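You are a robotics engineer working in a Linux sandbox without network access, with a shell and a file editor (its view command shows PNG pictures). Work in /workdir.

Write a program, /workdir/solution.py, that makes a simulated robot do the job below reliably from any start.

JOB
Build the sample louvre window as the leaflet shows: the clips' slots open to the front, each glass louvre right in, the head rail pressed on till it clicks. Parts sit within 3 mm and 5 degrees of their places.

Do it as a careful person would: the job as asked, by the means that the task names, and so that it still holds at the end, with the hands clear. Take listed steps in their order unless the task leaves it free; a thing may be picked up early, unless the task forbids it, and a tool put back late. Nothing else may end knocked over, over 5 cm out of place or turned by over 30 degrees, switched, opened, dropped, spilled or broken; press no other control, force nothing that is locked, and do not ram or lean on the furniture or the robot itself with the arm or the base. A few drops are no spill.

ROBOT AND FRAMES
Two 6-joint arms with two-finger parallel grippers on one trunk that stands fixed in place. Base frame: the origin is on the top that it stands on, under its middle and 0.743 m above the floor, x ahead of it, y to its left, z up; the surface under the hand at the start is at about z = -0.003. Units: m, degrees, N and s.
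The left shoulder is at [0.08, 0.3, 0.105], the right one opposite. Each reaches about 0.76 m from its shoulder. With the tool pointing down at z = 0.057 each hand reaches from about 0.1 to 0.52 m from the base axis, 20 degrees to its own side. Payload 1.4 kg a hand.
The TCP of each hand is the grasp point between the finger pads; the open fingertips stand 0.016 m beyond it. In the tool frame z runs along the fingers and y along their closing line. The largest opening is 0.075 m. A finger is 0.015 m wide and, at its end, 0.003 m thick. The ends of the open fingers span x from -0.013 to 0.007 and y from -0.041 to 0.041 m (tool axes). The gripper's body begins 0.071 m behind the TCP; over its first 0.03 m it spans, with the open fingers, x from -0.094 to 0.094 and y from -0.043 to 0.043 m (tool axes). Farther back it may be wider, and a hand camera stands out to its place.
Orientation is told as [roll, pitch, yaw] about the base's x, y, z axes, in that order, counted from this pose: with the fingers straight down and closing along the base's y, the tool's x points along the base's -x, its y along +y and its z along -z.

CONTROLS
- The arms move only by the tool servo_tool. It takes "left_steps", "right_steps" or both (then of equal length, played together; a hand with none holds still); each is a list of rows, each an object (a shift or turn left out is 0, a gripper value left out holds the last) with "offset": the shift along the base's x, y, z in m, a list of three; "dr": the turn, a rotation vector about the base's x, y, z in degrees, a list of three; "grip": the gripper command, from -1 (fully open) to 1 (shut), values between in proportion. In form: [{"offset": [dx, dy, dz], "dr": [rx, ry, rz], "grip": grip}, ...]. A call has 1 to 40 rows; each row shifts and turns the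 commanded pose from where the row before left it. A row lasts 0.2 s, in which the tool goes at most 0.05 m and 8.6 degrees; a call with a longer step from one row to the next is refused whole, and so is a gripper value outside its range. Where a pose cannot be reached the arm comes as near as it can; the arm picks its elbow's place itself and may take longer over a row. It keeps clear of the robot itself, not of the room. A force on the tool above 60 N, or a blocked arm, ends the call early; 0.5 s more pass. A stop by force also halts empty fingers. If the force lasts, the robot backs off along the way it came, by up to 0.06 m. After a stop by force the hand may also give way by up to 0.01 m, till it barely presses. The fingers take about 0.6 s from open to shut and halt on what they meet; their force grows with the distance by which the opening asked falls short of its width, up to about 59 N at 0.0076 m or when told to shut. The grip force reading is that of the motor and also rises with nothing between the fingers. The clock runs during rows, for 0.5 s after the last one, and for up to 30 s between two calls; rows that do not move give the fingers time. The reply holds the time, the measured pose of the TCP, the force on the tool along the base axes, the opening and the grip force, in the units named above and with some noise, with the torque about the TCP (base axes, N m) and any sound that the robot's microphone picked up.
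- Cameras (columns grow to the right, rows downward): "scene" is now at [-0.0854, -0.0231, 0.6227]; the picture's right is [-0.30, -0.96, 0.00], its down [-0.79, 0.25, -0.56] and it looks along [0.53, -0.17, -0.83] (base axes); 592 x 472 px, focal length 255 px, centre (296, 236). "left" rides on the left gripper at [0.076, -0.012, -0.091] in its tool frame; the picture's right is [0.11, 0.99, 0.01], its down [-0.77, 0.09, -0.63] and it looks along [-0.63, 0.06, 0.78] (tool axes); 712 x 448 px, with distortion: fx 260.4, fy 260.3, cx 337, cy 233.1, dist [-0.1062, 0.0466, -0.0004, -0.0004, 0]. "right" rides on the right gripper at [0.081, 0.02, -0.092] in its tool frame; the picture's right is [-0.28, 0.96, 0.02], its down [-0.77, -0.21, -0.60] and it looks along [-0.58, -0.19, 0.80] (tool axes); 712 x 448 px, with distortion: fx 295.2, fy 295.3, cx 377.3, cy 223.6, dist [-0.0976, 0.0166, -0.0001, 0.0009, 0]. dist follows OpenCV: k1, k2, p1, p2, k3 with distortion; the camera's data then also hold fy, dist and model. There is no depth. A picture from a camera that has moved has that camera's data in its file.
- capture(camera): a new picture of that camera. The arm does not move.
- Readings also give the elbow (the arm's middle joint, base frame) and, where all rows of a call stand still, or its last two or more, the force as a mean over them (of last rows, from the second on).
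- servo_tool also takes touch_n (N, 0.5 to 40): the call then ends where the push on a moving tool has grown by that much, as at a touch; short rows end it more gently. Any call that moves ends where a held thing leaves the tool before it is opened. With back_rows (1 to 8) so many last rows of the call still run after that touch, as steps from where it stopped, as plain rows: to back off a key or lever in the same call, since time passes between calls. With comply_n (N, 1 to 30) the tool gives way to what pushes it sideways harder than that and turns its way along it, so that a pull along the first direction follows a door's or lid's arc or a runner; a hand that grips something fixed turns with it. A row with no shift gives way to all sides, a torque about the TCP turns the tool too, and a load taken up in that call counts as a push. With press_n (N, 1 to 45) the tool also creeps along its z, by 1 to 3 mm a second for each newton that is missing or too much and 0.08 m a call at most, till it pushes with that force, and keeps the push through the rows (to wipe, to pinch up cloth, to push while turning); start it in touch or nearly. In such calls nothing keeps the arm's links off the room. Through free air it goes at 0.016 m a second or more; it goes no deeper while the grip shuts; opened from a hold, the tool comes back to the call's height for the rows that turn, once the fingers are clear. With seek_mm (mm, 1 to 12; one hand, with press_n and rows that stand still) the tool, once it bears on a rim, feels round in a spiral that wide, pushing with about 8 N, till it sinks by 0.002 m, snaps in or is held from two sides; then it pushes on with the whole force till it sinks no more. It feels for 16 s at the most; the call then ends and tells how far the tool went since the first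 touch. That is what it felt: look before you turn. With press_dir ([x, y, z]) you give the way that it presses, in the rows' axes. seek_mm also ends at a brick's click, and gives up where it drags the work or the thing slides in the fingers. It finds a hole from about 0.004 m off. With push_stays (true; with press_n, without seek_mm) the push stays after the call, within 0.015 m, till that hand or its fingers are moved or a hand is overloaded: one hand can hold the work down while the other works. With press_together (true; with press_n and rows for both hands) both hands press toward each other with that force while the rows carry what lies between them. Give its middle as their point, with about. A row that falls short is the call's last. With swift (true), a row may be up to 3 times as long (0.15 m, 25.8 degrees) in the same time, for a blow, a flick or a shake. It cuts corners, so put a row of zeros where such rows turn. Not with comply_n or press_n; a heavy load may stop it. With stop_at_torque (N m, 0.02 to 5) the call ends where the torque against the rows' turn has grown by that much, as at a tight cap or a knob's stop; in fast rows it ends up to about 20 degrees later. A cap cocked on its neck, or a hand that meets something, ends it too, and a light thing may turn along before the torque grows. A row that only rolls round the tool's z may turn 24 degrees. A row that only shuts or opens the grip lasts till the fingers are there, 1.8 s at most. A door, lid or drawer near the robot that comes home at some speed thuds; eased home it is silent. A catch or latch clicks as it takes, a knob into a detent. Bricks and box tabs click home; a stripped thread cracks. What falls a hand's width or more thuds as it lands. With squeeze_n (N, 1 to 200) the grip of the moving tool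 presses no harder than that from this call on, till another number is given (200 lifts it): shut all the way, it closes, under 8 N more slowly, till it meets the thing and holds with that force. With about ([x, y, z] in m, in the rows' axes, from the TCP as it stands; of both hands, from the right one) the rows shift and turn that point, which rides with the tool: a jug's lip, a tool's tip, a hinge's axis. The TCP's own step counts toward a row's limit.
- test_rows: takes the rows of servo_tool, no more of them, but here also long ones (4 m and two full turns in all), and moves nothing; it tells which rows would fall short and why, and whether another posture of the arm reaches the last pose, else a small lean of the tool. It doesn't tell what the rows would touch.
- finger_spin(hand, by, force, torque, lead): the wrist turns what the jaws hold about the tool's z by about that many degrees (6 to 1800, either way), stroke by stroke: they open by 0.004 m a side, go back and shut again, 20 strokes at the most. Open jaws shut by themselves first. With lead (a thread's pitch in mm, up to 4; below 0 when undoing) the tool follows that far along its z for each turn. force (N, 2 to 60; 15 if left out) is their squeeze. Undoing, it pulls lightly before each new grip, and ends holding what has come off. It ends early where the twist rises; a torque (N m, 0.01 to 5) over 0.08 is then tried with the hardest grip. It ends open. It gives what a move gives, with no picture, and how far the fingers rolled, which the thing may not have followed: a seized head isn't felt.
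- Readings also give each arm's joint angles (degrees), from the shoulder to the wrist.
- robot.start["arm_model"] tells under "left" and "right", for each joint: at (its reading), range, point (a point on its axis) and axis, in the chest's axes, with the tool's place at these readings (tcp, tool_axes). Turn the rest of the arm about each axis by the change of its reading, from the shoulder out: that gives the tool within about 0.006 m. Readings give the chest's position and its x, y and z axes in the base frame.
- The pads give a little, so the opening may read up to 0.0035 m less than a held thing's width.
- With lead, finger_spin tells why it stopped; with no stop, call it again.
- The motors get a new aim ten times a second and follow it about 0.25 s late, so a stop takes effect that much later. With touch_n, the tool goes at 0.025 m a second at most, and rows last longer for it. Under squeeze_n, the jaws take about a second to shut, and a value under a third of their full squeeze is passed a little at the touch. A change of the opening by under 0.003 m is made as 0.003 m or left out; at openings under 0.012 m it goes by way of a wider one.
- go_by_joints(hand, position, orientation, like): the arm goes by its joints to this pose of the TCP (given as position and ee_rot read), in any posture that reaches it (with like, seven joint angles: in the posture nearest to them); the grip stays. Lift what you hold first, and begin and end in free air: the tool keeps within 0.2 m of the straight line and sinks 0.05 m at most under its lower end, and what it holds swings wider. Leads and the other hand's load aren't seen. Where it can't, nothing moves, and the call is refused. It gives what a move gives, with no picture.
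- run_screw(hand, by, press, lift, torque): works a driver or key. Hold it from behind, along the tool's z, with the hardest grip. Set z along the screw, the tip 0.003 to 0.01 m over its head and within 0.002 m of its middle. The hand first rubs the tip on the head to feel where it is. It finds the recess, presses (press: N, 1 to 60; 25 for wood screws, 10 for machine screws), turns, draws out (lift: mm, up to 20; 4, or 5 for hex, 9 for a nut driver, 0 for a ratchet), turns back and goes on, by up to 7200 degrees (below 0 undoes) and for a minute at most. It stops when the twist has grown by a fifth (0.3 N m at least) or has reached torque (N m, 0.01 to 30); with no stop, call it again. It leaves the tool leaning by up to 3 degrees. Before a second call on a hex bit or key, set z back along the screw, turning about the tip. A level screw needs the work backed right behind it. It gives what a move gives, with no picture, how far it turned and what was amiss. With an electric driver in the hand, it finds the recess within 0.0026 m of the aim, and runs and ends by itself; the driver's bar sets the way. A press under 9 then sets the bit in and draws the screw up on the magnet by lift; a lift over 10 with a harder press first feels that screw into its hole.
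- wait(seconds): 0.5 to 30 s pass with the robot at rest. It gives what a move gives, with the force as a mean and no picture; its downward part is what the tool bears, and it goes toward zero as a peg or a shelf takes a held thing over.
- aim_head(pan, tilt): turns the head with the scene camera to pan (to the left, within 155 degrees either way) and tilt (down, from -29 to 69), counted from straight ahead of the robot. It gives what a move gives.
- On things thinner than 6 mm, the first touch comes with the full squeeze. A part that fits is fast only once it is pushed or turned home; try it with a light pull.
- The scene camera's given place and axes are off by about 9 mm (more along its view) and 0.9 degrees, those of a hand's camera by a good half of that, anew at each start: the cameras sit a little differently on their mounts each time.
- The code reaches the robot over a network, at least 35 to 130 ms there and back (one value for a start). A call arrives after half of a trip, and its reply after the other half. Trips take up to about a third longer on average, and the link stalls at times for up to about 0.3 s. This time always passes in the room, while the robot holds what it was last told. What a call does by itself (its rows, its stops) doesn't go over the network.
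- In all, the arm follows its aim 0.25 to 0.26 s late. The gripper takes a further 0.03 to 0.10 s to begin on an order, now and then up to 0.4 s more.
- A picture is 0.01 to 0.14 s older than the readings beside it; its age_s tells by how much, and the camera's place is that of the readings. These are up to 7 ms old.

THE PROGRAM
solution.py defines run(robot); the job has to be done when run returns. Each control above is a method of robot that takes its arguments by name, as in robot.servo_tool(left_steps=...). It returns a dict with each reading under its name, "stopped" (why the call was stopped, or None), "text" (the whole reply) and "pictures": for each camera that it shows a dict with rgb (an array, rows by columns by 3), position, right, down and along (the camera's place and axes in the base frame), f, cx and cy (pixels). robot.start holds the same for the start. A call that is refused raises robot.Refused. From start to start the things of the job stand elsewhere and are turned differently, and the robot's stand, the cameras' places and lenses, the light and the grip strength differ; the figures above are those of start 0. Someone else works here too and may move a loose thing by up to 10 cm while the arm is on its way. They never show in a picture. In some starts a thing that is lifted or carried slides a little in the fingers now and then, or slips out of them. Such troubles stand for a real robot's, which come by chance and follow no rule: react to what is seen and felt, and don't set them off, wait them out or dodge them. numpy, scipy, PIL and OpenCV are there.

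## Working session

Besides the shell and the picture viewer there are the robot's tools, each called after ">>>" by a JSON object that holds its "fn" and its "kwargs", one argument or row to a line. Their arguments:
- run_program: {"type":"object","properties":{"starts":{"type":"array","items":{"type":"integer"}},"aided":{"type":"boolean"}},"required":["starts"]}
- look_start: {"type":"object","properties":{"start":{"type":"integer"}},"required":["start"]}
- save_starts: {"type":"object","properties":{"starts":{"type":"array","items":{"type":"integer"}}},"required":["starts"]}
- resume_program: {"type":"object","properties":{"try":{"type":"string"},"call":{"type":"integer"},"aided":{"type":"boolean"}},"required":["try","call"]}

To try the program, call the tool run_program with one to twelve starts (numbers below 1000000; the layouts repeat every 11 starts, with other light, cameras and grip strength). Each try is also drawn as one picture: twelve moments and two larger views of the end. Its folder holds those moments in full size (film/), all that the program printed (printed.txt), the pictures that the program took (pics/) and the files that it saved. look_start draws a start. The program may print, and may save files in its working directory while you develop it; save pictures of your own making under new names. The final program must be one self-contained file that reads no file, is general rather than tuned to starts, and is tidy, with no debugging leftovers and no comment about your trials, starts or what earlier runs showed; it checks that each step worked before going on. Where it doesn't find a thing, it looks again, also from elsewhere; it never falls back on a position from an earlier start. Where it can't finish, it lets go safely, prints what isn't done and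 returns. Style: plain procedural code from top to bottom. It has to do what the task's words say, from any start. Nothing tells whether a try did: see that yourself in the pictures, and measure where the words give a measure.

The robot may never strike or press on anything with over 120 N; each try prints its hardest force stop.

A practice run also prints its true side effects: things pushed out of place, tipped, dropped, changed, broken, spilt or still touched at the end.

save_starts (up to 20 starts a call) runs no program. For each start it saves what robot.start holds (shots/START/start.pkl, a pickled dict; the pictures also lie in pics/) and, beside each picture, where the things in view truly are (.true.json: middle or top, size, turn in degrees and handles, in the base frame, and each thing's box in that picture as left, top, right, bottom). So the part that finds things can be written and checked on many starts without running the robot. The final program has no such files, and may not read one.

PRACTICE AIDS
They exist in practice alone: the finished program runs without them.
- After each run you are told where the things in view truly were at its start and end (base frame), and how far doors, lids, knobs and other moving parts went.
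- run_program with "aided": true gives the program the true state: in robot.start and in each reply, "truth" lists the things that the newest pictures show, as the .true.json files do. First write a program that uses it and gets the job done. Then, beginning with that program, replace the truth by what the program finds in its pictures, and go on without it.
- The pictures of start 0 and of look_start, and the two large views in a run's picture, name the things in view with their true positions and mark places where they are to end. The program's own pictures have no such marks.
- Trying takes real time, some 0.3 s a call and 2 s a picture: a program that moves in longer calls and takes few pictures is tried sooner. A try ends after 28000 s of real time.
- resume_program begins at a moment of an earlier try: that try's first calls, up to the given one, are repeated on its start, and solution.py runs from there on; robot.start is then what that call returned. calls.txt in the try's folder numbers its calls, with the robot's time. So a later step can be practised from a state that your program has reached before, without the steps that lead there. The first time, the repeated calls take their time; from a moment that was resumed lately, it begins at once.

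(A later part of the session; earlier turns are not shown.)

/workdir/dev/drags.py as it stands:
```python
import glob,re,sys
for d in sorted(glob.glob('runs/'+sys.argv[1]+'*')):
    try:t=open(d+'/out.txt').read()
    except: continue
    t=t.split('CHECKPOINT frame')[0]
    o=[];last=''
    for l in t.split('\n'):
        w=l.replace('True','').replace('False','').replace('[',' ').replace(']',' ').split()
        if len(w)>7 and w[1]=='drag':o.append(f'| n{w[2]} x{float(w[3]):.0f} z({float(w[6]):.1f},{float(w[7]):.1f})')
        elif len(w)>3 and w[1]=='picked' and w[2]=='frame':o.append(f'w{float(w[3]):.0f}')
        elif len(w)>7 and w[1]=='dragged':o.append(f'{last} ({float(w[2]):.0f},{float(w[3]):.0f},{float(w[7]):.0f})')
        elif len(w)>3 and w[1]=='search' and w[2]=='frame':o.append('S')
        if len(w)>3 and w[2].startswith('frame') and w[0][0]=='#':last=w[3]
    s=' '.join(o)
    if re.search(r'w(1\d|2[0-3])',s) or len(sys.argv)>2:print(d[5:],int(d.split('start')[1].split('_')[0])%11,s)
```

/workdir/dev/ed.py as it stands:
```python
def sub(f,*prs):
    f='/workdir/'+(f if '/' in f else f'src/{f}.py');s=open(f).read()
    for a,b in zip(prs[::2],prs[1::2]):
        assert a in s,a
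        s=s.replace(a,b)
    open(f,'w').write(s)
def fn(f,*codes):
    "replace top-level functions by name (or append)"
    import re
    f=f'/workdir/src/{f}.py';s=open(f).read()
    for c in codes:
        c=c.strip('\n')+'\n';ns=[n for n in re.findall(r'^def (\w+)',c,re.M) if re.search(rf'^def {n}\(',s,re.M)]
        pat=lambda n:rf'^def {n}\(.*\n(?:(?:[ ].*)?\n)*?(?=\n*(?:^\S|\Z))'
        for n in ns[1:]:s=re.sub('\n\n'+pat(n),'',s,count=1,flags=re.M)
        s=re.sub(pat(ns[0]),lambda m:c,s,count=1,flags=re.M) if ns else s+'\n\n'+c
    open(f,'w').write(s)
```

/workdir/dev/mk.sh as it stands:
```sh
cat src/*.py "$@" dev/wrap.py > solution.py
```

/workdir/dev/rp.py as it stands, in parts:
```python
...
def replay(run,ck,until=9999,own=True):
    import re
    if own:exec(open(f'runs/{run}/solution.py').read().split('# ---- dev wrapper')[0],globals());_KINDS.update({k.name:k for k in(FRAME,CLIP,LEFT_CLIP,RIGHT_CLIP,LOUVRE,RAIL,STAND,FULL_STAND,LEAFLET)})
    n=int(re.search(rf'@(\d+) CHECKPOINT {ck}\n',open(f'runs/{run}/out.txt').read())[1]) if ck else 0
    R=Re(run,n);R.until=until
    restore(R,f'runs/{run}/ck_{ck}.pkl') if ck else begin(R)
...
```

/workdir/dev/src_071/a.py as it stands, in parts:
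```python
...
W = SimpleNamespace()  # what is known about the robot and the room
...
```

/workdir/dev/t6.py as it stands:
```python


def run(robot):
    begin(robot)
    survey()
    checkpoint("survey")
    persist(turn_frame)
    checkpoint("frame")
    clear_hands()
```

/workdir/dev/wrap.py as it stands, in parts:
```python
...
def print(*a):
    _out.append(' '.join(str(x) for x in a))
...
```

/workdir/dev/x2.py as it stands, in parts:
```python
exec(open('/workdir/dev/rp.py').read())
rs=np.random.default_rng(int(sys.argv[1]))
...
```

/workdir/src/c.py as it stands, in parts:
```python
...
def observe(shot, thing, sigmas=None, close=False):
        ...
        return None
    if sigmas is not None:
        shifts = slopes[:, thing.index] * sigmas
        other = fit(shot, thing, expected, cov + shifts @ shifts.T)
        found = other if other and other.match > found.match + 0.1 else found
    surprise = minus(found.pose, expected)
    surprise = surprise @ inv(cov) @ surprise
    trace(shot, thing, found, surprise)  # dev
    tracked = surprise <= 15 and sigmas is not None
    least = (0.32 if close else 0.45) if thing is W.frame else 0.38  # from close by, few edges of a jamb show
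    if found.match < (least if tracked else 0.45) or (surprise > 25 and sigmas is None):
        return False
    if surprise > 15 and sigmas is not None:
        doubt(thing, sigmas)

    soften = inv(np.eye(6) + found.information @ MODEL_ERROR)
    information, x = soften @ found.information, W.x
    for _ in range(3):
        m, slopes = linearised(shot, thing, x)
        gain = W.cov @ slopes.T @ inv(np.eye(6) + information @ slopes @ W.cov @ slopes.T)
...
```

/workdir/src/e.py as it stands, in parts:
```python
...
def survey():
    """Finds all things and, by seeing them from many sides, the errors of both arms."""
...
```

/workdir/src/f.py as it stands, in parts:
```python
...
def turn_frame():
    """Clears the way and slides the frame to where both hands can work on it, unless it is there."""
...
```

>>> {"fn": "run_program", "kwargs": {
  "starts": [124,135,146,120,142,119]
}}

```text
start 124: the program ran to its end; ended at 12 s after 6 calls; force stops 0; side effects: none; picture: runs/077_start124/film.png
truly, at the start (base frame, m): louvre frame middle [0.484, -0.154, 0.101], turned 48.0 degrees; left blade clip middle [0.679, -0.245, 0.013], turned 29.0 degrees; right blade clip middle [0.696, -0.39, 0.013], turned 84.0 degrees; glass louvre middle [0.367, 0.176, 0.038], turned 149.0 degrees; left blade clip middle [0.363, -0.044, 0.013], turned -173.0 degrees; right blade clip middle [0.603, -0.192, 0.013], turned -36.0 degrees; glass louvre middle [0.346, 0.141, 0.038], turned 149.0 degrees; left blade clip middle [0.115, -0.09, 0.013], turned 148.0 degrees; right blade clip middle [0.225, -0.051, 0.013], turned 123.0 degrees; glass louvre middle [0.324, 0.106, 0.038], turned 149.0 degrees; left blade clip middle [0.166, 0.038, 0.013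], turned 21.0 degrees; right blade clip middle [0.567, -0.297, 0.013], turned 10.0 degrees; glass louvre middle [0.303, 0.071, 0.038], turned 149.0 degrees; head rail middle [0.743, -0.197, 0.006], turned 145.0 degrees; blade stand middle [0.335, 0.123, 0.006], turned 149.0 degrees; leaflet middle [0.531, -0.508, 0.116], turned 156.0 degrees
truly, at the end (base frame, m): louvre frame middle [0.484, -0.154, 0.101], turned 48.0 degrees; left blade clip middle [0.679, -0.245, 0.013], turned 29.0 degrees; right blade clip middle [0.696, -0.39, 0.013], turned 84.0 degrees; glass louvre middle [0.367, 0.176, 0.038], turned 149.0 degrees; left blade clip middle [0.363, -0.044, 0.013], turned -173.0 degrees; right blade clip middle [0.603, -0.192, 0.013], turned -36.0 degrees; glass louvre middle [0.346, 0.141, 0.038], turned 149.0 degrees; left blade clip middle [0.115, -0.09, 0.013], turned 148.0 degrees; right blade clip middle [0.225, -0.051, 0.013], turned 123.0 degrees; glass louvre middle [0.324, 0.106, 0.038], turned 149.0 degrees; left blade clip middle [0.166, 0.038, 0.013], turned 21.0 degrees; right blade clip middle [0.567, -0.297, 0.013], turned 10.0 degrees; glass louvre middle [0.303, 0.071, 0.038], turned 149.0 degrees; head rail middle [0.743, -0.197, 0.006], turned 145.0 degrees; blade stand middle [0.335, 0.123, 0.006], turned 149.0 degrees; leaflet middle [0.531, -0.508, 0.116], turned 156.0 degrees

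start 135: the program ran to its end; ended at 12 s after 6 calls; force stops 0; side effects: none; picture: runs/077_start135/film.png
truly, at the start (base frame, m): louvre frame middle [0.484, -0.154, 0.101], turned 48.0 degrees; left blade clip middle [0.679, -0.245, 0.013], turned 29.0 degrees; right blade clip middle [0.696, -0.39, 0.013], turned 84.0 degrees; glass louvre middle [0.367, 0.176, 0.038], turned 149.0 degrees; left blade clip middle [0.363, -0.044, 0.013], turned -173.0 degrees; right blade clip middle [0.603, -0.192, 0.013], turned -36.0 degrees; glass louvre middle [0.346, 0.141, 0.038], turned 149.0 degrees; left blade clip middle [0.115, -0.09, 0.013], turned 148.0 degrees; right blade clip middle [0.225, -0.051, 0.013], turned 123.0 degrees; glass louvre middle [0.324, 0.106, 0.038], turned 149.0 degrees; left blade clip middle [0.166, 0.038, 0.013], turned 21.0 degrees; right blade clip middle [0.567, -0.297, 0.013], turned 10.0 degrees; glass louvre middle [0.303, 0.071, 0.038], turned 149.0 degrees; head rail middle [0.743, -0.197, 0.006], turned 145.0 degrees; blade stand middle [0.335, 0.123, 0.006], turned 149.0 degrees; leaflet middle [0.531, -0.508, 0.116], turned 156.0 degrees
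truly, at the end (base frame, m): louvre frame middle [0.484, -0.154, 0.101], turned 48.0 degrees; left blade clip middle [0.679, -0.245, 0.013], turned 29.0 degrees; right blade clip middle [0.696, -0.39, 0.013], turned 84.0 degrees; glass louvre middle [0.367, 0.176, 0.038], turned 149.0 degrees; left blade clip middle [0.363, -0.044, 0.013], turned -173.0 degrees; right blade clip middle [0.603, -0.192, 0.013], turned -36.0 degrees; glass louvre middle [0.346, 0.141, 0.038], turned 149.0 degrees; left blade clip middle [0.115, -0.09, 0.013], turned 148.0 degrees; right blade clip middle [0.225, -0.051, 0.013], turned 123.0 degrees; glass louvre middle [0.324, 0.106, 0.038], turned 149.0 degrees; left blade clip middle [0.166, 0.038, 0.013], turned 21.0 degrees; right blade clip middle [0.567, -0.297, 0.013], turned 10.0 degrees; glass louvre middle [0.303, 0.071, 0.038], turned 149.0 degrees; head rail middle [0.743, -0.197, 0.006], turned 145.0 degrees; blade stand middle [0.335, 0.123, 0.006], turned 149.0 degrees; leaflet middle [0.531, -0.508, 0.116], turned 156.0 degrees

start 146: the program ran to its end; ended at 12 s after 6 calls; force stops 0; side effects: none; picture: runs/077_start146/film.png
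truly, at the start (base frame, m): louvre frame middle [0.484, -0.154, 0.101], turned 48.0 degrees; left blade clip middle [0.679, -0.245, 0.013], turned 29.0 degrees; right blade clip middle [0.696, -0.39, 0.013], turned 84.0 degrees; glass louvre middle [0.367, 0.176, 0.038], turned 149.0 degrees; left blade clip middle [0.363, -0.044, 0.013], turned -173.0 degrees; right blade clip middle [0.603, -0.192, 0.013], turned -36.0 degrees; glass louvre middle [0.346, 0.141, 0.038], turned 149.0 degrees; left blade clip middle [0.115, -0.09, 0.013], turned 148.0 degrees; right blade clip middle [0.225, -0.051, 0.013], turned 123.0 degrees; glass louvre middle [0.324, 0.106, 0.038], turned 149.0 degrees; left blade clip middle [0.166, 0.038, 0.013], turned 21.0 degrees; right blade clip middle [0.567, -0.297, 0.013], turned 10.0 degrees; glass louvre middle [0.303, 0.071, 0.038], turned 149.0 degrees; head rail middle [0.743, -0.197, 0.006], turned 145.0 degrees; blade stand middle [0.335, 0.123, 0.006], turned 149.0 degrees; leaflet middle [0.531, -0.508, 0.116], turned 156.0 degrees
truly, at the end (base frame, m): louvre frame middle [0.484, -0.154, 0.101], turned 48.0 degrees; left blade clip middle [0.679, -0.245, 0.013], turned 29.0 degrees; right blade clip middle [0.696, -0.39, 0.013], turned 84.0 degrees; glass louvre middle [0.367, 0.176, 0.038], turned 149.0 degrees; left blade clip middle [0.363, -0.044, 0.013], turned -173.0 degrees; right blade clip middle [0.603, -0.192, 0.013], turned -36.0 degrees; glass louvre middle [0.346, 0.141, 0.038], turned 149.0 degrees; left blade clip middle [0.115, -0.09, 0.013], turned 148.0 degrees; right blade clip middle [0.225, -0.051, 0.013], turned 123.0 degrees; glass louvre middle [0.324, 0.106, 0.038], turned 149.0 degrees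; left blade clip middle [0.166, 0.038, 0.013], turned 21.0 degrees; right blade clip middle [0.567, -0.297, 0.013], turned 10.0 degrees; glass louvre middle [0.303, 0.071, 0.038], turned 149.0 degrees; head rail middle [0.743, -0.197, 0.006], turned 145.0 degrees; blade stand middle [0.335, 0.123, 0.006], turned 149.0 degrees; leaflet middle [0.531, -0.508, 0.116], turned 156.0 degrees

start 120: the program ran to its end; ended at 12 s after 6 calls; force stops 0; side effects: none; picture: runs/077_start120/film.png
truly, at the start (base frame, m): louvre frame middle [0.426, -0.134, 0.099], turned 63.0 degrees; left blade clip middle [0.666, -0.35, 0.016], turned -27.0 degrees; right blade clip middle [0.703, -0.272, 0.016], turned -43.0 degrees; glass louvre middle [0.374, 0.205, 0.039], turned 157.0 degrees; left blade clip middle [0.243, 0.011, 0.016], turned -24.0 degrees; right blade clip middle [0.178, 0.122, 0.016], turned 0.0 degrees; glass louvre middle [0.359, 0.169, 0.039], turned 157.0 degrees; left blade clip middle [0.064, -0.09, 0.016], turned 166.0 degrees; right blade clip middle [0.626, -0.221, 0.016], turned 28.0 degrees; glass louvre middle [0.343, 0.133, 0.039], turned 157.0 degrees; left blade clip middle [0.249, -0.111, 0.016], turned -171.0 degrees; right blade clip middle [0.565, -0.303, 0.016], turned 152.0 degrees; glass louvre middle [0.328, 0.097, 0.039], turned 157.0 degrees; head rail middle [0.751, -0.153, 0.008], turned 112.0 degrees; blade stand middle [0.351, 0.151, 0.009], turned 157.0 degrees; leaflet middle [0.568, -0.527, 0.127], turned 134.0 degrees
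truly, at the end (base frame, m): louvre frame middle [0.426, -0.134, 0.099], turned 63.0 degrees; left blade clip middle [0.666, -0.35, 0.016], turned -27.0 degrees; right blade clip middle [0.703, -0.272, 0.016], turned -43.0 degrees; glass louvre middle [0.374, 0.205, 0.039], turned 157.0 degrees; left blade clip middle [0.243, 0.011, 0.016], turned -24.0 degrees; right blade clip middle [0.178, 0.122, 0.016], turned 0.0 degrees; glass louvre middle [0.359, 0.169, 0.039], turned 157.0 degrees; left blade clip middle [0.064, -0.09, 0.016], turned 166.0 degrees; right blade clip middle [0.626, -0.221, 0.016], turned 28.0 degrees; glass louvre middle [0.343, 0.133, 0.039], turned 157.0 degrees; left blade clip middle [0.249, -0.111, 0.016], turned -171.0 degrees; right blade clip middle [0.565, -0.303, 0.016], turned 152.0 degrees; glass louvre middle [0.328, 0.097, 0.039], turned 157.0 degrees; head rail middle [0.751, -0.153, 0.008], turned 112.0 degrees; blade stand middle [0.351, 0.151, 0.009], turned 157.0 degrees

start 142: the program ran to its end; ended at 12 s after 6 calls; force stops 0; side effects: none; picture: runs/077_start142/film.png
truly, at the start (base frame, m): louvre frame middle [0.426, -0.134, 0.099], turned 63.0 degrees; left blade clip middle [0.666, -0.35, 0.016], turned -27.0 degrees; right blade clip middle [0.703, -0.272, 0.016], turned -43.0 degrees; glass louvre middle [0.374, 0.205, 0.039], turned 157.0 degrees; left blade clip middle [0.243, 0.011, 0.016], turned -24.0 degrees; right blade clip middle [0.178, 0.122, 0.016], turned 0.0 degrees; glass louvre middle [0.359, 0.169, 0.039], turned 157.0 degrees; left blade clip middle [0.064, -0.09, 0.016], turned 166.0 degrees; right blade clip middle [0.626, -0.221, 0.016], turned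 28.0 degrees; glass louvre middle [0.343, 0.133, 0.039], turned 157.0 degrees; left blade clip middle [0.249, -0.111, 0.016], turned -171.0 degrees; right blade clip middle [0.565, -0.303, 0.016], turned 152.0 degrees; glass louvre middle [0.328, 0.097, 0.039], turned 157.0 degrees; head rail middle [0.751, -0.153, 0.008], turned 112.0 degrees; blade stand middle [0.351, 0.151, 0.009], turned 157.0 degrees; leaflet middle [0.568, -0.527, 0.127], turned 134.0 degrees
truly, at the end (base frame, m): louvre frame middle [0.426, -0.134, 0.099], turned 63.0 degrees; left blade clip middle [0.666, -0.35, 0.016], turned -27.0 degrees; right blade clip middle [0.703, -0.272, 0.016], turned -43.0 degrees; glass louvre middle [0.374, 0.205, 0.039], turned 157.0 degrees; left blade clip middle [0.243, 0.011, 0.016], turned -24.0 degrees; right blade clip middle [0.178, 0.122, 0.016], turned 0.0 degrees; glass louvre middle [0.359, 0.169, 0.039], turned 157.0 degrees; left blade clip middle [0.064, -0.09, 0.016], turned 166.0 degrees; right blade clip middle [0.626, -0.221, 0.016], turned 28.0 degrees; glass louvre middle [0.343, 0.133, 0.039], turned 157.0 degrees; left blade clip middle [0.249, -0.111, 0.016], turned -171.0 degrees; right blade clip middle [0.565, -0.303, 0.016], turned 152.0 degrees; glass louvre middle [0.328, 0.097, 0.039], turned 157.0 degrees; head rail middle [0.751, -0.153, 0.008], turned 112.0 degrees; blade stand middle [0.351, 0.151, 0.009], turned 157.0 degrees

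start 119: the program ran to its end; ended at 12 s after 6 calls; force stops 0; side effects: none; picture: runs/077_start119/film.png
truly, at the start (base frame, m): louvre frame middle [0.399, -0.141, 0.087], turned 71.0 degrees; left blade clip middle [0.586, -0.157, 0.012], turned 168.0 degrees; right blade clip middle [0.209, -0.006, 0.012], turned 146.0 degrees; glass louvre middle [0.274, 0.23, 0.034], turned 144.0 degrees; left blade clip middle [0.149, 0.048, 0.012], turned 148.0 degrees; right blade clip middle [0.772, -0.285, 0.012], turned 159.0 degrees; glass louvre middle [0.253, 0.201, 0.034], turned 144.0 degrees; left blade clip middle [0.224, -0.122, 0.012], turned 132.0 degrees; right blade clip middle [0.672, -0.31, 0.012], turned 130.0 degrees; glass louvre middle [0.232, 0.173, 0.034], turned 144.0 degrees; left blade clip middle [0.325, -0.032, 0.012], turned 135.0 degrees; right blade clip middle [0.556, -0.361, 0.012], turned 145.0 degrees; glass louvre middle [0.212, 0.144, 0.034], turned 144.0 degrees; head rail middle [0.711, -0.089, 0.006], turned 158.0 degrees; leaflet middle [0.453, -0.487, 0.123], turned 143.0 degrees; blade stand middle [0.243, 0.187, 0.006], turned 144.0 degrees
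truly, at the end (base frame, m): louvre frame middle [0.399, -0.141, 0.087], turned 71.0 degrees; left blade clip middle [0.586, -0.157, 0.012], turned 168.0 degrees; right blade clip middle [0.209, -0.006, 0.012], turned 146.0 degrees; glass louvre middle [0.274, 0.23, 0.034], turned 144.0 degrees; left blade clip middle [0.149, 0.048, 0.012], turned 148.0 degrees; right blade clip middle [0.772, -0.285, 0.012], turned 159.0 degrees; glass louvre middle [0.253, 0.201, 0.034], turned 144.0 degrees; left blade clip middle [0.224, -0.122, 0.012], turned 132.0 degrees; right blade clip middle [0.672, -0.31, 0.012], turned 130.0 degrees; glass louvre middle [0.232, 0.173, 0.034], turned 144.0 degrees; left blade clip middle [0.325, -0.032, 0.012], turned 135.0 degrees; right blade clip middle [0.556, -0.361, 0.012], turned 145.0 degrees; glass louvre middle [0.212, 0.144, 0.034], turned 144.0 degrees; head rail middle [0.711, -0.089, 0.006], turned 158.0 degrees; blade stand middle [0.243, 0.187, 0.006], turned 144.0 degrees; leaflet middle [0.453, -0.487, 0.123], turned 143.0 degrees
```

```bash
cd /workdir && tail -22 runs/077_start124/out.txt; cat dev/wrap.py | head -70
```

```text
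Traceback (most recent call last):
  File "solution.py", line 2216, in run
    try:_run(L)
        ~~~~^^^
  File "solution.py", line 2185, in run
    survey()
    ~~~~~~^^
  File "solution.py", line 1120, in survey
    find_big_things()
    ~~~~~~~~~~~~~~~^^
  File "solution.py", line 1015, in find_big_things
    if rate > 0.25 and adopt(shot, kind, at, loose(12, 3)):
                       ~~~~~^^^^^^^^^^^^^^^^^^^^^^^^^^^^^^
  File "solution.py", line 993, in adopt
    if observe(shot, thing) and (kind is not CLIP or read_letter(shot, thing)):
       ~~~~~~~^^^^^^^^^^^^^
  File "solution.py", line 612, in observe
    least = (0.32 if close else 0.45) if thing is W.frame else 0.38  # from close by, few edges of a jamb show
                                                  ^^^^^^^
AttributeError: 'types.SimpleNamespace' object has no attribute 'frame'

cpu 2 real 10 calls 7


# ---- dev wrapper
import sys as _sys, pickle as _pk, time as _tm, traceback as _tb
np.set_printoptions(precision=2,suppress=True,linewidth=170)
class _Log:
    def __init__(s,r):
        s.r=r;s.start=r.start;s.Refused=r.Refused;s.log=[('start',{},s.slim(r.start))]
    def slim(s,r):
        r=dict(r)
        if r.get('pictures'):r['pictures']={k:{a:b for a,b in v.items() if a!='rgb'} for k,v in r['pictures'].items()}
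        return r
    def __getattr__(s,n):
        def f(**k):
            r=getattr(s.r,n)(**k);s.log.append((n,k,s.slim(r)))
            x=[str(r[a])[:150] if a in('stopped','heard') else a for a in r if r[a] is not None and (a in('stopped','heard') or len(a)>24 and 'allow a turn' not in a)]
            if x:print('  !!',len(s.log)-1,x)
            return r
        return f
_run=run
_out=[]
def print(*a):
    _out.append(' '.join(str(x) for x in a))
def run(robot):
    if 'fake' in type(robot).__dict__:return _run(robot)
    L=_Log(robot);t=_tm.process_time();t1=_tm.time()
    try:_run(L)
    except Exception:print(_tb.format_exc())
    finally:
        print('cpu',round(_tm.process_time()-t),'real',round(_tm.time()-t1),'calls',len(L.log))
        open('out.txt','w').write('\n'.join(_out)+'\n');_pk.dump(L.log,open('log.pkl','wb'))
def trace(shot,t,f,su):
    print('   #%d %s %s%d m%.2f n%d s%.0f'%(len(W.robot.log)-1,shot.arm.name[0] if shot.arm else 's',t.kind.name[:7],t.number,f.match,f.count,su))
def note(*a):print('  @%d'%(len(W.robot.log)-1),*a)
_KINDS={k.name:k for k in(FRAME,CLIP,LEFT_CLIP,RIGHT_CLIP,LOUVRE,RAIL,STAND,FULL_STAND,LEAFLET)}
class _P(_pk.Pickler):
    def persistent_id(s,o):return 'robot' if o is W.robot else o.name if isinstance(o,SimpleNamespace) and hasattr(o,'boxes') else None
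def checkpoint(name):
    note('CHECKPOINT',name)
    with open(f'ck_{name}.pkl','wb') as f:_P(f).dump(vars(W))
def restore(robot,f):
    u=type('U',(_pk.Unpickler,),{'persistent_load':lambda s,n:robot if n=='robot' else _KINDS[n]})(open(f,'rb'));vars(W).update(u.load())
    vars(W).setdefault('site',None);vars(W).setdefault('fallen',[])
    for a in W.arms:
        vars(a).setdefault('trim',np.zeros(6));a.bound=None;vars(a).setdefault('failed',[])
        if not hasattr(a,'index'):a.index=np.arange(a.offset[0],a.base[-1]+1);a.sigmas=np.r_[.8,.8,1,1.5,2,3,[.05]*6,[.07]*6,WANDER,4,4,4,.4,.4,.4,4,4,2,.6,.6,.1]
def resync():
    for a in W.arms:
        a.command=read_tool(W.robot.start,a.name);moved(a,a.command)
```

```bash
cd /workdir && python - <<'E'
import sys;sys.path.insert(0,'dev')
from ed import *
sub('c','''    tracked = surprise <= 15 and sigmas is not None
    least = (0.32 if close else 0.45) if thing is W.frame else 0.38  # from close by, few edges of a jamb show
    if found.match < (least if tracked else 0.45) or (surprise > 25 and sigmas is None):
''','''    least = 0.45
    if surprise <= 15 and sigmas is not None:
        least = 0.38 if thing is not W.frame else 0.32 if close else least  # close by, few edges of a jamb show
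    if found.match < least or (surprise > 25 and sigmas is None):
''')
E
cat > dev/smoke.py <<'E'
exec(open('/workdir/dev/rp.py').read())
replay('076_start130',None,70,own=False)
try:
    survey();print('SURVEY OK');turn_frame()
except End: print('END')
E
python dev/smoke.py 2>&1 | tail -12 | cut -c1-150; sh dev/mk.sh dev/t6.py
```

```text
  @40 letter [0.53 0.93]
  @40 letter [0.57 0.95]
  @40 letter [0.57 0.95]
SURVEY OK
  @41 way [ 333.58 -115.47] 70.56228299439299 -146.0 2
  @41 shift left clip 98 right [316.89 -27.29  13.77] [ 480. -320.] 100.0
  @46 picked left clip 39.800000000000004 [ 0.69 -0.41  2.13  0.27  0.01  0.06]
  @48 grip [ 1.64  0.29 -1.44 -0.08  0.24 -0.01]
  @55 shift left clip 104 right [ 215.42 -116.91   14.26] [120. -40.] -59.999999999999986
  @60 picked left clip 39.800000000000004 [-0.1   0.35  0.9   0.16 -0.09  0.02]
  @62 grip [-1.87  0.4  -0.08 -0.37 -0.27 -0.43]
END
```

>>> {"fn": "run_program", "kwargs": {
  "starts": [124,135,146,120,142]
}}

```text
start 124: the program ran to its end; ended at 422 s after 174 calls; force stops 0; side effects: none; picture: runs/078_start124/film.png
truly, at the start (base frame, m): louvre frame middle [0.484, -0.154, 0.101], turned 48.0 degrees; left blade clip middle [0.679, -0.245, 0.013], turned 29.0 degrees; right blade clip middle [0.696, -0.39, 0.013], turned 84.0 degrees; glass louvre middle [0.367, 0.176, 0.038], turned 149.0 degrees; left blade clip middle [0.363, -0.044, 0.013], turned -173.0 degrees; right blade clip middle [0.603, -0.192, 0.013], turned -36.0 degrees; glass louvre middle [0.346, 0.141, 0.038], turned 149.0 degrees; left blade clip middle [0.115, -0.09, 0.013], turned 148.0 degrees; right blade clip middle [0.225, -0.051, 0.013], turned 123.0 degrees; glass louvre middle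 [0.324, 0.106, 0.038], turned 149.0 degrees; left blade clip middle [0.166, 0.038, 0.013], turned 21.0 degrees; right blade clip middle [0.567, -0.297, 0.013], turned 10.0 degrees; glass louvre middle [0.303, 0.071, 0.038], turned 149.0 degrees; head rail middle [0.743, -0.197, 0.006], turned 145.0 degrees; blade stand middle [0.335, 0.123, 0.006], turned 149.0 degrees; leaflet middle [0.531, -0.508, 0.116], turned 156.0 degrees
truly, at the end (base frame, m): louvre frame middle [0.319, -0.146, 0.101], turned -151.0 degrees; left blade clip middle [0.679, -0.245, 0.013], turned 29.0 degrees; right blade clip middle [0.696, -0.39, 0.013], turned 84.0 degrees; glass louvre middle [0.367, 0.176, 0.038], turned 149.0 degrees; left blade clip middle [0.122, 0.143, 0.013], turned -81.0 degrees; right blade clip middle [0.28, -0.403, 0.013], turned 179.0 degrees; glass louvre middle [0.346, 0.141, 0.038], turned 149.0 degrees; left blade clip middle [0.115, -0.09, 0.013], turned 148.0 degrees; right blade clip middle [0.225, -0.051, 0.013], turned 123.0 degrees; glass louvre middle [0.324, 0.106, 0.038], turned 149.0 degrees; left blade clip middle [0.166, 0.038, 0.013], turned 21.0 degrees; right blade clip middle [0.262, 0.021, 0.013], turned -141.0 degrees; glass louvre middle [0.303, 0.071, 0.038], turned 149.0 degrees; head rail middle [0.743, -0.197, 0.006], turned 145.0 degrees; blade stand middle [0.335, 0.123, 0.006], turned 149.0 degrees; leaflet middle [0.533, -0.516, 0.116], turned 158.0 degrees

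start 135: the program ran to its end; ended at 398 s after 168 calls; force stops 0; side effects: none; picture: runs/078_start135/film.png
truly, at the start (base frame, m): louvre frame middle [0.484, -0.154, 0.101], turned 48.0 degrees; left blade clip middle [0.679, -0.245, 0.013], turned 29.0 degrees; right blade clip middle [0.696, -0.39, 0.013], turned 84.0 degrees; glass louvre middle [0.367, 0.176, 0.038], turned 149.0 degrees; left blade clip middle [0.363, -0.044, 0.013], turned -173.0 degrees; right blade clip middle [0.603, -0.192, 0.013], turned -36.0 degrees; glass louvre middle [0.346, 0.141, 0.038], turned 149.0 degrees; left blade clip middle [0.115, -0.09, 0.013], turned 148.0 degrees; right blade clip middle [0.225, -0.051, 0.013], turned 123.0 degrees; glass louvre middle [0.324, 0.106, 0.038], turned 149.0 degrees; left blade clip middle [0.166, 0.038, 0.013], turned 21.0 degrees; right blade clip middle [0.567, -0.297, 0.013], turned 10.0 degrees; glass louvre middle [0.303, 0.071, 0.038], turned 149.0 degrees; head rail middle [0.743, -0.197, 0.006], turned 145.0 degrees; blade stand middle [0.335, 0.123, 0.006], turned 149.0 degrees; leaflet middle [0.531, -0.508, 0.116], turned 156.0 degrees
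truly, at the end (base frame, m): louvre frame middle [0.323, -0.156, 0.101], turned -150.0 degrees; left blade clip middle [0.679, -0.245, 0.013], turned 29.0 degrees; right blade clip middle [0.696, -0.39, 0.013], turned 84.0 degrees; glass louvre middle [0.367, 0.176, 0.038], turned 149.0 degrees; left blade clip middle [0.128, 0.137, 0.013], turned -80.0 degrees; right blade clip middle [0.617, -0.261, 0.013], turned -36.0 degrees; glass louvre middle [0.346, 0.141, 0.038], turned 149.0 degrees; left blade clip middle [0.115, -0.09, 0.013], turned 148.0 degrees; right blade clip middle [0.225, -0.051, 0.013], turned 123.0 degrees; glass louvre middle [0.324, 0.106, 0.038], turned 149.0 degrees; left blade clip middle [0.166, 0.038, 0.013], turned 21.0 degrees; right blade clip middle [0.288, -0.385, 0.013], turned 79.0 degrees; glass louvre middle [0.303, 0.071, 0.038], turned 149.0 degrees; head rail middle [0.743, -0.197, 0.006], turned 145.0 degrees; blade stand middle [0.335, 0.123, 0.006], turned 149.0 degrees; leaflet middle [0.539, -0.526, 0.116], turned 159.0 degrees

start 146: the program ran to its end; ended at 431 s after 185 calls; force stops 0; side effects: none; picture: runs/078_start146/film.png
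truly, at the start (base frame, m): louvre frame middle [0.484, -0.154, 0.101], turned 48.0 degrees; left blade clip middle [0.679, -0.245, 0.013], turned 29.0 degrees; right blade clip middle [0.696, -0.39, 0.013], turned 84.0 degrees; glass louvre middle [0.367, 0.176, 0.038], turned 149.0 degrees; left blade clip middle [0.363, -0.044, 0.013], turned -173.0 degrees; right blade clip middle [0.603, -0.192, 0.013], turned -36.0 degrees; glass louvre middle [0.346, 0.141, 0.038], turned 149.0 degrees; left blade clip middle [0.115, -0.09, 0.013], turned 148.0 degrees; right blade clip middle [0.225, -0.051, 0.013], turned 123.0 degrees; glass louvre middle [0.324, 0.106, 0.038], turned 149.0 degrees; left blade clip middle [0.166, 0.038, 0.013], turned 21.0 degrees; right blade clip middle [0.567, -0.297, 0.013], turned 10.0 degrees; glass louvre middle [0.303, 0.071, 0.038], turned 149.0 degrees; head rail middle [0.743, -0.197, 0.006], turned 145.0 degrees; blade stand middle [0.335, 0.123, 0.006], turned 149.0 degrees; leaflet middle [0.531, -0.508, 0.116], turned 156.0 degrees
truly, at the end (base frame, m): louvre frame middle [0.324, -0.145, 0.101], turned -151.0 degrees; left blade clip middle [0.679, -0.245, 0.013], turned 29.0 degrees; right blade clip middle [0.696, -0.39, 0.013], turned 84.0 degrees; glass louvre middle [0.367, 0.176, 0.038], turned 149.0 degrees; left blade clip middle [0.127, 0.139, 0.013], turned -80.0 degrees; right blade clip middle [0.285, -0.383, 0.013], turned -160.0 degrees; glass louvre middle [0.346, 0.141, 0.038], turned 149.0 degrees; left blade clip middle [0.115, -0.09, 0.013], turned 148.0 degrees; right blade clip middle [0.225, -0.051, 0.013], turned 123.0 degrees; glass louvre middle [0.324, 0.106, 0.038], turned 149.0 degrees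; left blade clip middle [0.166, 0.038, 0.013], turned 21.0 degrees; right blade clip middle [0.268, 0.017, 0.013], turned -141.0 degrees; glass louvre middle [0.302, 0.071, 0.038], turned 149.0 degrees; head rail middle [0.743, -0.197, 0.006], turned 145.0 degrees; blade stand middle [0.335, 0.123, 0.006], turned 149.0 degrees; leaflet middle [0.534, -0.521, 0.116], turned 158.0 degrees

start 120: the program ran to its end; ended at 302 s after 120 calls; force stops 0; side effects: none; picture: runs/078_start120/film.png
truly, at the start (base frame, m): louvre frame middle [0.426, -0.134, 0.099], turned 63.0 degrees; left blade clip middle [0.666, -0.35, 0.016], turned -27.0 degrees; right blade clip middle [0.703, -0.272, 0.016], turned -43.0 degrees; glass louvre middle [0.374, 0.205, 0.039], turned 157.0 degrees; left blade clip middle [0.243, 0.011, 0.016], turned -24.0 degrees; right blade clip middle [0.178, 0.122, 0.016], turned 0.0 degrees; glass louvre middle [0.359, 0.169, 0.039], turned 157.0 degrees; left blade clip middle [0.064, -0.09, 0.016], turned 166.0 degrees; right blade clip middle [0.626, -0.221, 0.016], turned 28.0 degrees; glass louvre middle [0.343, 0.133, 0.039], turned 157.0 degrees; left blade clip middle [0.249, -0.111, 0.016], turned -171.0 degrees; right blade clip middle [0.565, -0.303, 0.016], turned 152.0 degrees; glass louvre middle [0.328, 0.097, 0.039], turned 157.0 degrees; head rail middle [0.751, -0.153, 0.008], turned 112.0 degrees; blade stand middle [0.351, 0.151, 0.009], turned 157.0 degrees; leaflet middle [0.568, -0.527, 0.127], turned 134.0 degrees
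truly, at the end (base frame, m): louvre frame middle [0.323, -0.15, 0.099], turned -151.0 degrees; left blade clip middle [0.666, -0.35, 0.016], turned -27.0 degrees; right blade clip middle [0.703, -0.272, 0.016], turned -43.0 degrees; glass louvre middle [0.374, 0.205, 0.039], turned 157.0 degrees; left blade clip middle [0.243, 0.011, 0.016], turned -24.0 degrees; right blade clip middle [0.178, 0.122, 0.016], turned 0.0 degrees; glass louvre middle [0.359, 0.169, 0.039], turned 157.0 degrees; left blade clip middle [0.064, -0.09, 0.016], turned 166.0 degrees; right blade clip middle [0.626, -0.221, 0.016], turned 28.0 degrees; glass louvre middle [0.343, 0.133, 0.039], turned 157.0 degrees; left blade clip middle [0.12, 0.021, 0.016], turned -41.0 degrees; right blade clip middle [0.565, -0.303, 0.016], turned 152.0 degrees; glass louvre middle [0.328, 0.097, 0.039], turned 157.0 degrees; head rail middle [0.751, -0.153, 0.008], turned 112.0 degrees; blade stand middle [0.351, 0.151, 0.009], turned 157.0 degrees

start 142: the program ran to its end; ended at 307 s after 117 calls; force stops 0; side effects: none; picture: runs/078_start142/film.png
truly, at the start (base frame, m): louvre frame middle [0.426, -0.134, 0.099], turned 63.0 degrees; left blade clip middle [0.666, -0.35, 0.016], turned -27.0 degrees; right blade clip middle [0.703, -0.272, 0.016], turned -43.0 degrees; glass louvre middle [0.374, 0.205, 0.039], turned 157.0 degrees; left blade clip middle [0.243, 0.011, 0.016], turned -24.0 degrees; right blade clip middle [0.178, 0.122, 0.016], turned 0.0 degrees; glass louvre middle [0.359, 0.169, 0.039], turned 157.0 degrees; left blade clip middle [0.064, -0.09, 0.016], turned 166.0 degrees; right blade clip middle [0.626, -0.221, 0.016], turned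 28.0 degrees; glass louvre middle [0.343, 0.133, 0.039], turned 157.0 degrees; left blade clip middle [0.249, -0.111, 0.016], turned -171.0 degrees; right blade clip middle [0.565, -0.303, 0.016], turned 152.0 degrees; glass louvre middle [0.328, 0.097, 0.039], turned 157.0 degrees; head rail middle [0.751, -0.153, 0.008], turned 112.0 degrees; blade stand middle [0.351, 0.151, 0.009], turned 157.0 degrees; leaflet middle [0.568, -0.527, 0.127], turned 134.0 degrees
truly, at the end (base frame, m): louvre frame middle [0.331, -0.142, 0.099], turned -151.0 degrees; left blade clip middle [0.666, -0.35, 0.016], turned -27.0 degrees; right blade clip middle [0.703, -0.272, 0.016], turned -43.0 degrees; glass louvre middle [0.374, 0.205, 0.039], turned 157.0 degrees; left blade clip middle [0.243, 0.011, 0.016], turned -24.0 degrees; right blade clip middle [0.178, 0.122, 0.016], turned 0.0 degrees; glass louvre middle [0.359, 0.169, 0.039], turned 157.0 degrees; left blade clip middle [0.064, -0.09, 0.016], turned 166.0 degrees; right blade clip middle [0.626, -0.221, 0.016], turned 28.0 degrees; glass louvre middle [0.343, 0.133, 0.039], turned 157.0 degrees; left blade clip middle [0.126, 0.024, 0.016], turned -80.0 degrees; right blade clip middle [0.565, -0.303, 0.016], turned 152.0 degrees; glass louvre middle [0.328, 0.097, 0.039], turned 157.0 degrees; head rail middle [0.751, -0.153, 0.008], turned 112.0 degrees; blade stand middle [0.351, 0.151, 0.009], turned 157.0 degrees; leaflet middle [0.568, -0.527, 0.127], turned 134.0 degrees
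```

```bash
cd /workdir && python dev/drags.py 078 all | cut -c1-600; grep -c Traceback runs/078*/out.txt
```

```text
078_start120 10 | n10 x116 z(0.8,0.0) w31 S m0.52 (4,-0,0) | n25 x-116 z(-0.6,0.0) w31 S m0.72 (-2,-4,-0)
078_start124 3 | n9 x121 z(0.8,0.0) w32 S m0.55 (-28,-9,-10) | n19 x121 z(-0.9,0.0) w32 S m0.59 (-1,-40,-17) | n25 x-121 z(-0.4,0.0) w32 S m0.56 (-5,-1,-1)
078_start135 3 | n9 x121 z(0.8,0.0) w32 S m0.64 (-39,-3,-11) | n19 x121 z(-0.9,0.0) w32 S S m0.69 (-20,-59,-28) | n25 x-121 z(-0.4,0.0) w32 S m0.70 (-8,-3,0)
078_start142 10 | n10 x116 z(0.8,0.0) w31 S m0.72 (-3,-2,-1) | n25 x-116 z(-0.6,0.0) w31 S m0.65 (-5,-0,-1)
078_start146 3 | n9 x122 z(0.8,0.0) w32 S m0.73 (-18,-3,-16) | n20 x122 z(-0.9,0.0) w32 S S m0.73 (2,-48,-20) | n25 x-122 z(-0.4,0.0) w32 S m0.69 (-6,4,-1)
runs/078_start120/out.txt:0
runs/078_start124/out.txt:0
runs/078_start135/out.txt:0
runs/078_start142/out.txt:0
runs/078_start146/out.txt:0
```

```bash
cd /workdir && sed -n '/CHECKPOINT survey/,$p' runs/078_start135/out.txt | grep -v "cands\|letter" | cut -c1-140 | head -90; ls runs/078_start135/film | head -20
```

```text
  @44 CHECKPOINT survey
  @44 way [ 339.15 -138.83] 48.23002238844321 -150.0 3
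  @44 shift left clip 98 left [355.29 -39.69  17.13] [120. 140.] -80.00000000000003
   #47 l left cl98 m0.81 n225 s1
  @49 picked left clip 35.9 [ 0.13 -0.51  1.4  -0.11 -0.21  0.02]
   #51 l left cl98 m0.71 n252 s1
  @51 grip [-1.6   0.04 -2.07 -0.31 -0.59 -0.02]
   #53 l left cl98 m0.69 n251 s0
   #58 l left cl98 m0.77 n229 s0
  @59 shift right clip 135 right [ 594.82 -186.15   17.05] [ 280. -380.] -19.999999999999993
   #62 r right c135 m0.14 n277 s0
  @62 search right clip [ 594.82 -186.15   17.05]
   #63 l frame80 m0.82 n79 s4
   #64 r frame80 m0.51 n482 s1
   #64 r right c135 m0.70 n263 s1
   #66 r frame80 m0.60 n547 s4
   #66 r right c135 m0.63 n246 s4
   #66 r right c135 m0.65 n245 s2
  @66 found [ 609.49 -254.17   17.1 ] [  0.01   0.01 144.46]
  @66 shift right clip 141 right [ 559.23 -290.51   17.04] [ 280. -380.] -100.0
   #69 r right c141 m0.77 n238 s2
  @72 picked right clip 46.800000000000004 [-1.35 -0.52  1.31  0.07  0.22  0.03]
   #74 r right c141 m0.79 n262 s1
  @74 grip [-0.09  0.36 -1.93  0.02 -0.07 -0.02]
   #76 r right c141 m0.80 n263 s1
   #81 r right c141 m0.82 n243 s1
  @83 drag 9 [121.32   0.   178.22] [ 0.77  0.   -0.64] right
   #86 r frame80 m0.47 n256 s1
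  @88 picked frame 32.4 [-0.28 -0.91  3.04  0.18  0.04 -0.01]
   #89 r frame80 m0.42 n277 s0
  @89 grip [-2.23  0.32 -1.99  0.04 -0.05  0.07]
  @90 haul [-6.56  0.24  3.51  0.17 -1.11  5.05] [ 0.16  0.64 -0.95  0.45  0.21  0.12] [ 0.2  3.4 -1.3] 32.9
  @91 haul [10.47 -5.63  2.6  -0.55 -3.64  1.09] [-0.11  0.36 -0.97  1.46 -1.91 -2.77] [-4.   5.2  0.3] 34.0
  @92 haul [18.99 -7.14 -0.5  -1.29 -5.62 -0.3 ] [-0.54  0.44 -1.26  0.96 -1.61 -4.68] [-4.9  5.1  0.1] 35.0
  @93 haul [16.63 -2.61  0.78 -1.   -5.14 -0.36] [-0.96  0.34 -1.19 -0.96  0.04 -5.99] [-6.9  3.4 -0.4] 35.4
  @94 haul [ 7.87  2.15  2.19 -0.35 -2.44 -0.23] [-1.08  0.12 -1.21 -3.13  1.61 -6.4 ] [-8.5  2.3 -3.9] 35.4
  @95 haul [ 4.54  3.2   1.64  0.42 -1.81  0.11] [-0.9   0.09 -1.65 -4.29  2.31 -6.01] [-7.4  1.4 -4.4] 35.5
   #99 r frame80 m0.60 n226 s1
  @99 search frame [ 447.71 -180.99  103.91]
   #104 s frame80 m0.78 n475 s1
   #106 r frame80 m0.64 n843 s1
  @106 found [ 425.88 -183.16  103.97] [-0.    0.01 90.97]
  @106 dragged [-39.2   -3.33  -0.29  -0.01   0.06 -11.19]
  @107 way [ 349.4  -158.85] 90.96729744636619 -154.0 0
  @109 drag 19 [121.33   0.   154.62] [-0.87  0.   -0.5 ] left
   #112 l frame80 m0.72 n184 s2
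  @115 picked frame 32.4 [-0.35  0.95  1.67  0.23  0.26  0.09]
   #116 l frame80 m0.64 n164 s10
  @116 grip [ 1.25 -0.38 -6.14 -0.71 -0.67 -0.31]
  @117 haul [ 8.45 -0.62  3.58 -0.2  -0.14  3.58] [-0.13 -0.14 -0.02  0.06 -0.06  0.04] [0.5 2.6 1.2] 32.800000000000004
  @118 haul [18.99  8.01  3.65 -0.65 -0.52  6.2 ] [-0.23 -0.1  -0.26 -0.72 -1.85 -1.56] [-1.   0.2  1. ] 33.0
  @119 haul [16.9  12.88  2.8   0.74 -1.31  5.07] [ 0.41 -0.01 -0.39 -1.58 -4.47 -3.25] [-3.6  1.  -0.9] 34.4
  @120 haul [ 3.64  5.46  3.53  0.43 -0.37  1.25] [ 1.09 -0.09 -0.59 -1.31 -6.96 -3.65] [-1.9 -0.5  0.9] 36.5
  @121 haul [-5.36 -2.55  4.2   0.11 -0.21 -0.96] [ 1.3  -0.35 -0.78 -0.69 -7.58 -3.71] [ 0.4  1.3 -2.4] 37.699999999999996
  @122 haul [-4.12 -5.29  4.4  -0.12  0.44 -2.42] [ 0.88 -0.57 -0.98 -0.42 -7.56 -3.44] [-1.3  5.5 -4.3] 38.199999999999996
  @123 haul [-2.89 -0.14  3.93 -0.21  0.74 -0.85] [ 0.71 -0.95 -0.96 -1.1  -6.55 -2.1 ] [-1.2  2.  -5.1] 38.4
   #127 l frame80 m0.35 n227 s24
  @127 search frame [ 395.55 -163.34  103.76]
   #128 l frame80 m0.52 n364 s7
   #130 l frame80 m0.78 n327 s2
  @130 found [ 379.32 -225.68  103.72] [ -0.01  -0.01 149.17]
  @130 search frame [ 379.32 -225.68  103.72]
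   #131 l frame80 m0.78 n326 s2
   #134 l frame80 m0.69 n1022 s1
  @134 found [ 376.86 -223.76  103.81] [  0.    -0.01 149.01]
  @134 dragged [-19.94 -58.81  -0.26   0.01   0.   -28.24]
  @135 way [ 324.14 -147.5 ] 149.00595480182815 -149.99999999999997 0
  @137 drag 25 [-121.45    0.    178.41] [-0.41  0.   -0.91] right
   #140 r frame80 m0.67 n434 s2
  @142 picked frame 32.4 [-0.34  0.34  1.27  0.19 -0.1   0.09]
   #143 r frame80 m0.58 n485 s0
  @143 grip [-0.86  0.4  -1.1  -0.1  -0.01  0.13]
  @144 haul [-7.04  6.47  3.07 -0.19  0.98  3.19] [-0.07  0.66 -0.93  0.45 -0.16 -0.02] [5.  0.7 0.7] 32.4
  @145 haul [-13.71  -3.83   1.52  -1.39   2.63   2.29] [ 0.44  0.24 -0.84  1.09 -0.62 -1.38] [ 7.1  2.1 -0.4] 32.4
  @146 haul [-14.35 -10.73  -2.07  -2.91   3.29   1.54] [ 0.45 -0.14 -0.83  2.9  -0.65 -2.89] [ 7.6  2.8 -1.8] 32.4
  @147 haul [ -6.53 -10.67   1.1   -2.33   1.25   0.2 ] [ 0.29 -0.24 -0.9   5.18  0.06 -4.42] [ 6.6  4.6 -1.2] 32.4
  @148 haul [-0.6  -5.05  1.98 -1.03 -0.19  0.66] [ 0.04 -0.41 -1.04  6.52  0.95 -5.23] [ 6.   5.2 -2.3] 32.4
  @149 haul [ 4.34 -0.06  2.81  0.32 -1.16  0.55] [-0.11 -0.6  -1.04  6.76  1.3  -5.98] [ 4.1  5.2 -3.1] 32.4
  @150 haul [ 6.87  5.19  2.81  0.96 -1.81  0.43] [-0.24 -0.7  -1.13  6.2   1.21 -6.44] [ 2.7  3.4 -2.6] 32.4
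  @151 haul [ 9.87  5.79  2.59  1.56 -2.19 -0.27] [-0.14 -0.67 -1.29  5.11  1.11 -6.55] [ 3.7  5.  -0.7] 32.4
  @152 haul [ 9.51  5.66  2.59  1.45 -2.16 -0.38] [-0.18 -0.62 -1.4   3.55  1.   -6.37] [ 0.3  3.5 -2.5] 32.4
  @153 haul [ 9.5   5.85  2.75  1.54 -2.23 -0.39] [-0.2  -0.57 -1.51  2.05  0.98 -6.11] [-1.8  2.1 -3.9] 32.4
  @154 haul [ 9.44  5.65  2.66  1.43 -2.1  -0.63] [-0.21 -0.57 -1.56  0.47  0.93 -5.84] [1.1 3.6 0.3] 32.4
  @155 haul [ 9.3   5.52  2.76  1.43 -2.11 -0.62] [-0.22 -0.48 -1.74 -0.96  0.97 -5.44] [-2.   1.6 -2.2] 32.4
  @156 haul [ 8.99  5.37  2.66  1.38 -2.02 -0.63] [-0.23 -0.42 -1.88 -2.4   1.   -5.05] [-0.5  1.9  0. ] 32.4
  @157 haul [ 8.21  5.    2.45  1.38 -2.   -0.77] [-0.24 -0.36 -2.04 -3.77  1.02 -4.65] [-3.3 -0.2 -3.7] 32.4
   #161 r frame80 m0.61 n447 s9
  @161 search frame [ 315.42 -149.93  104.1 ]
   #163 r frame80 m0.52 n398 s1
   #165 l frame80 m0.70 n990 s1
00_0s.png
01_12s.png
02_43s.png
03_72s.png
04_95s.png
05_129s.png
06_159s.png
07_207s.png
08_249s.png
09_278s.png
10_357s.png
11_398s.png
```

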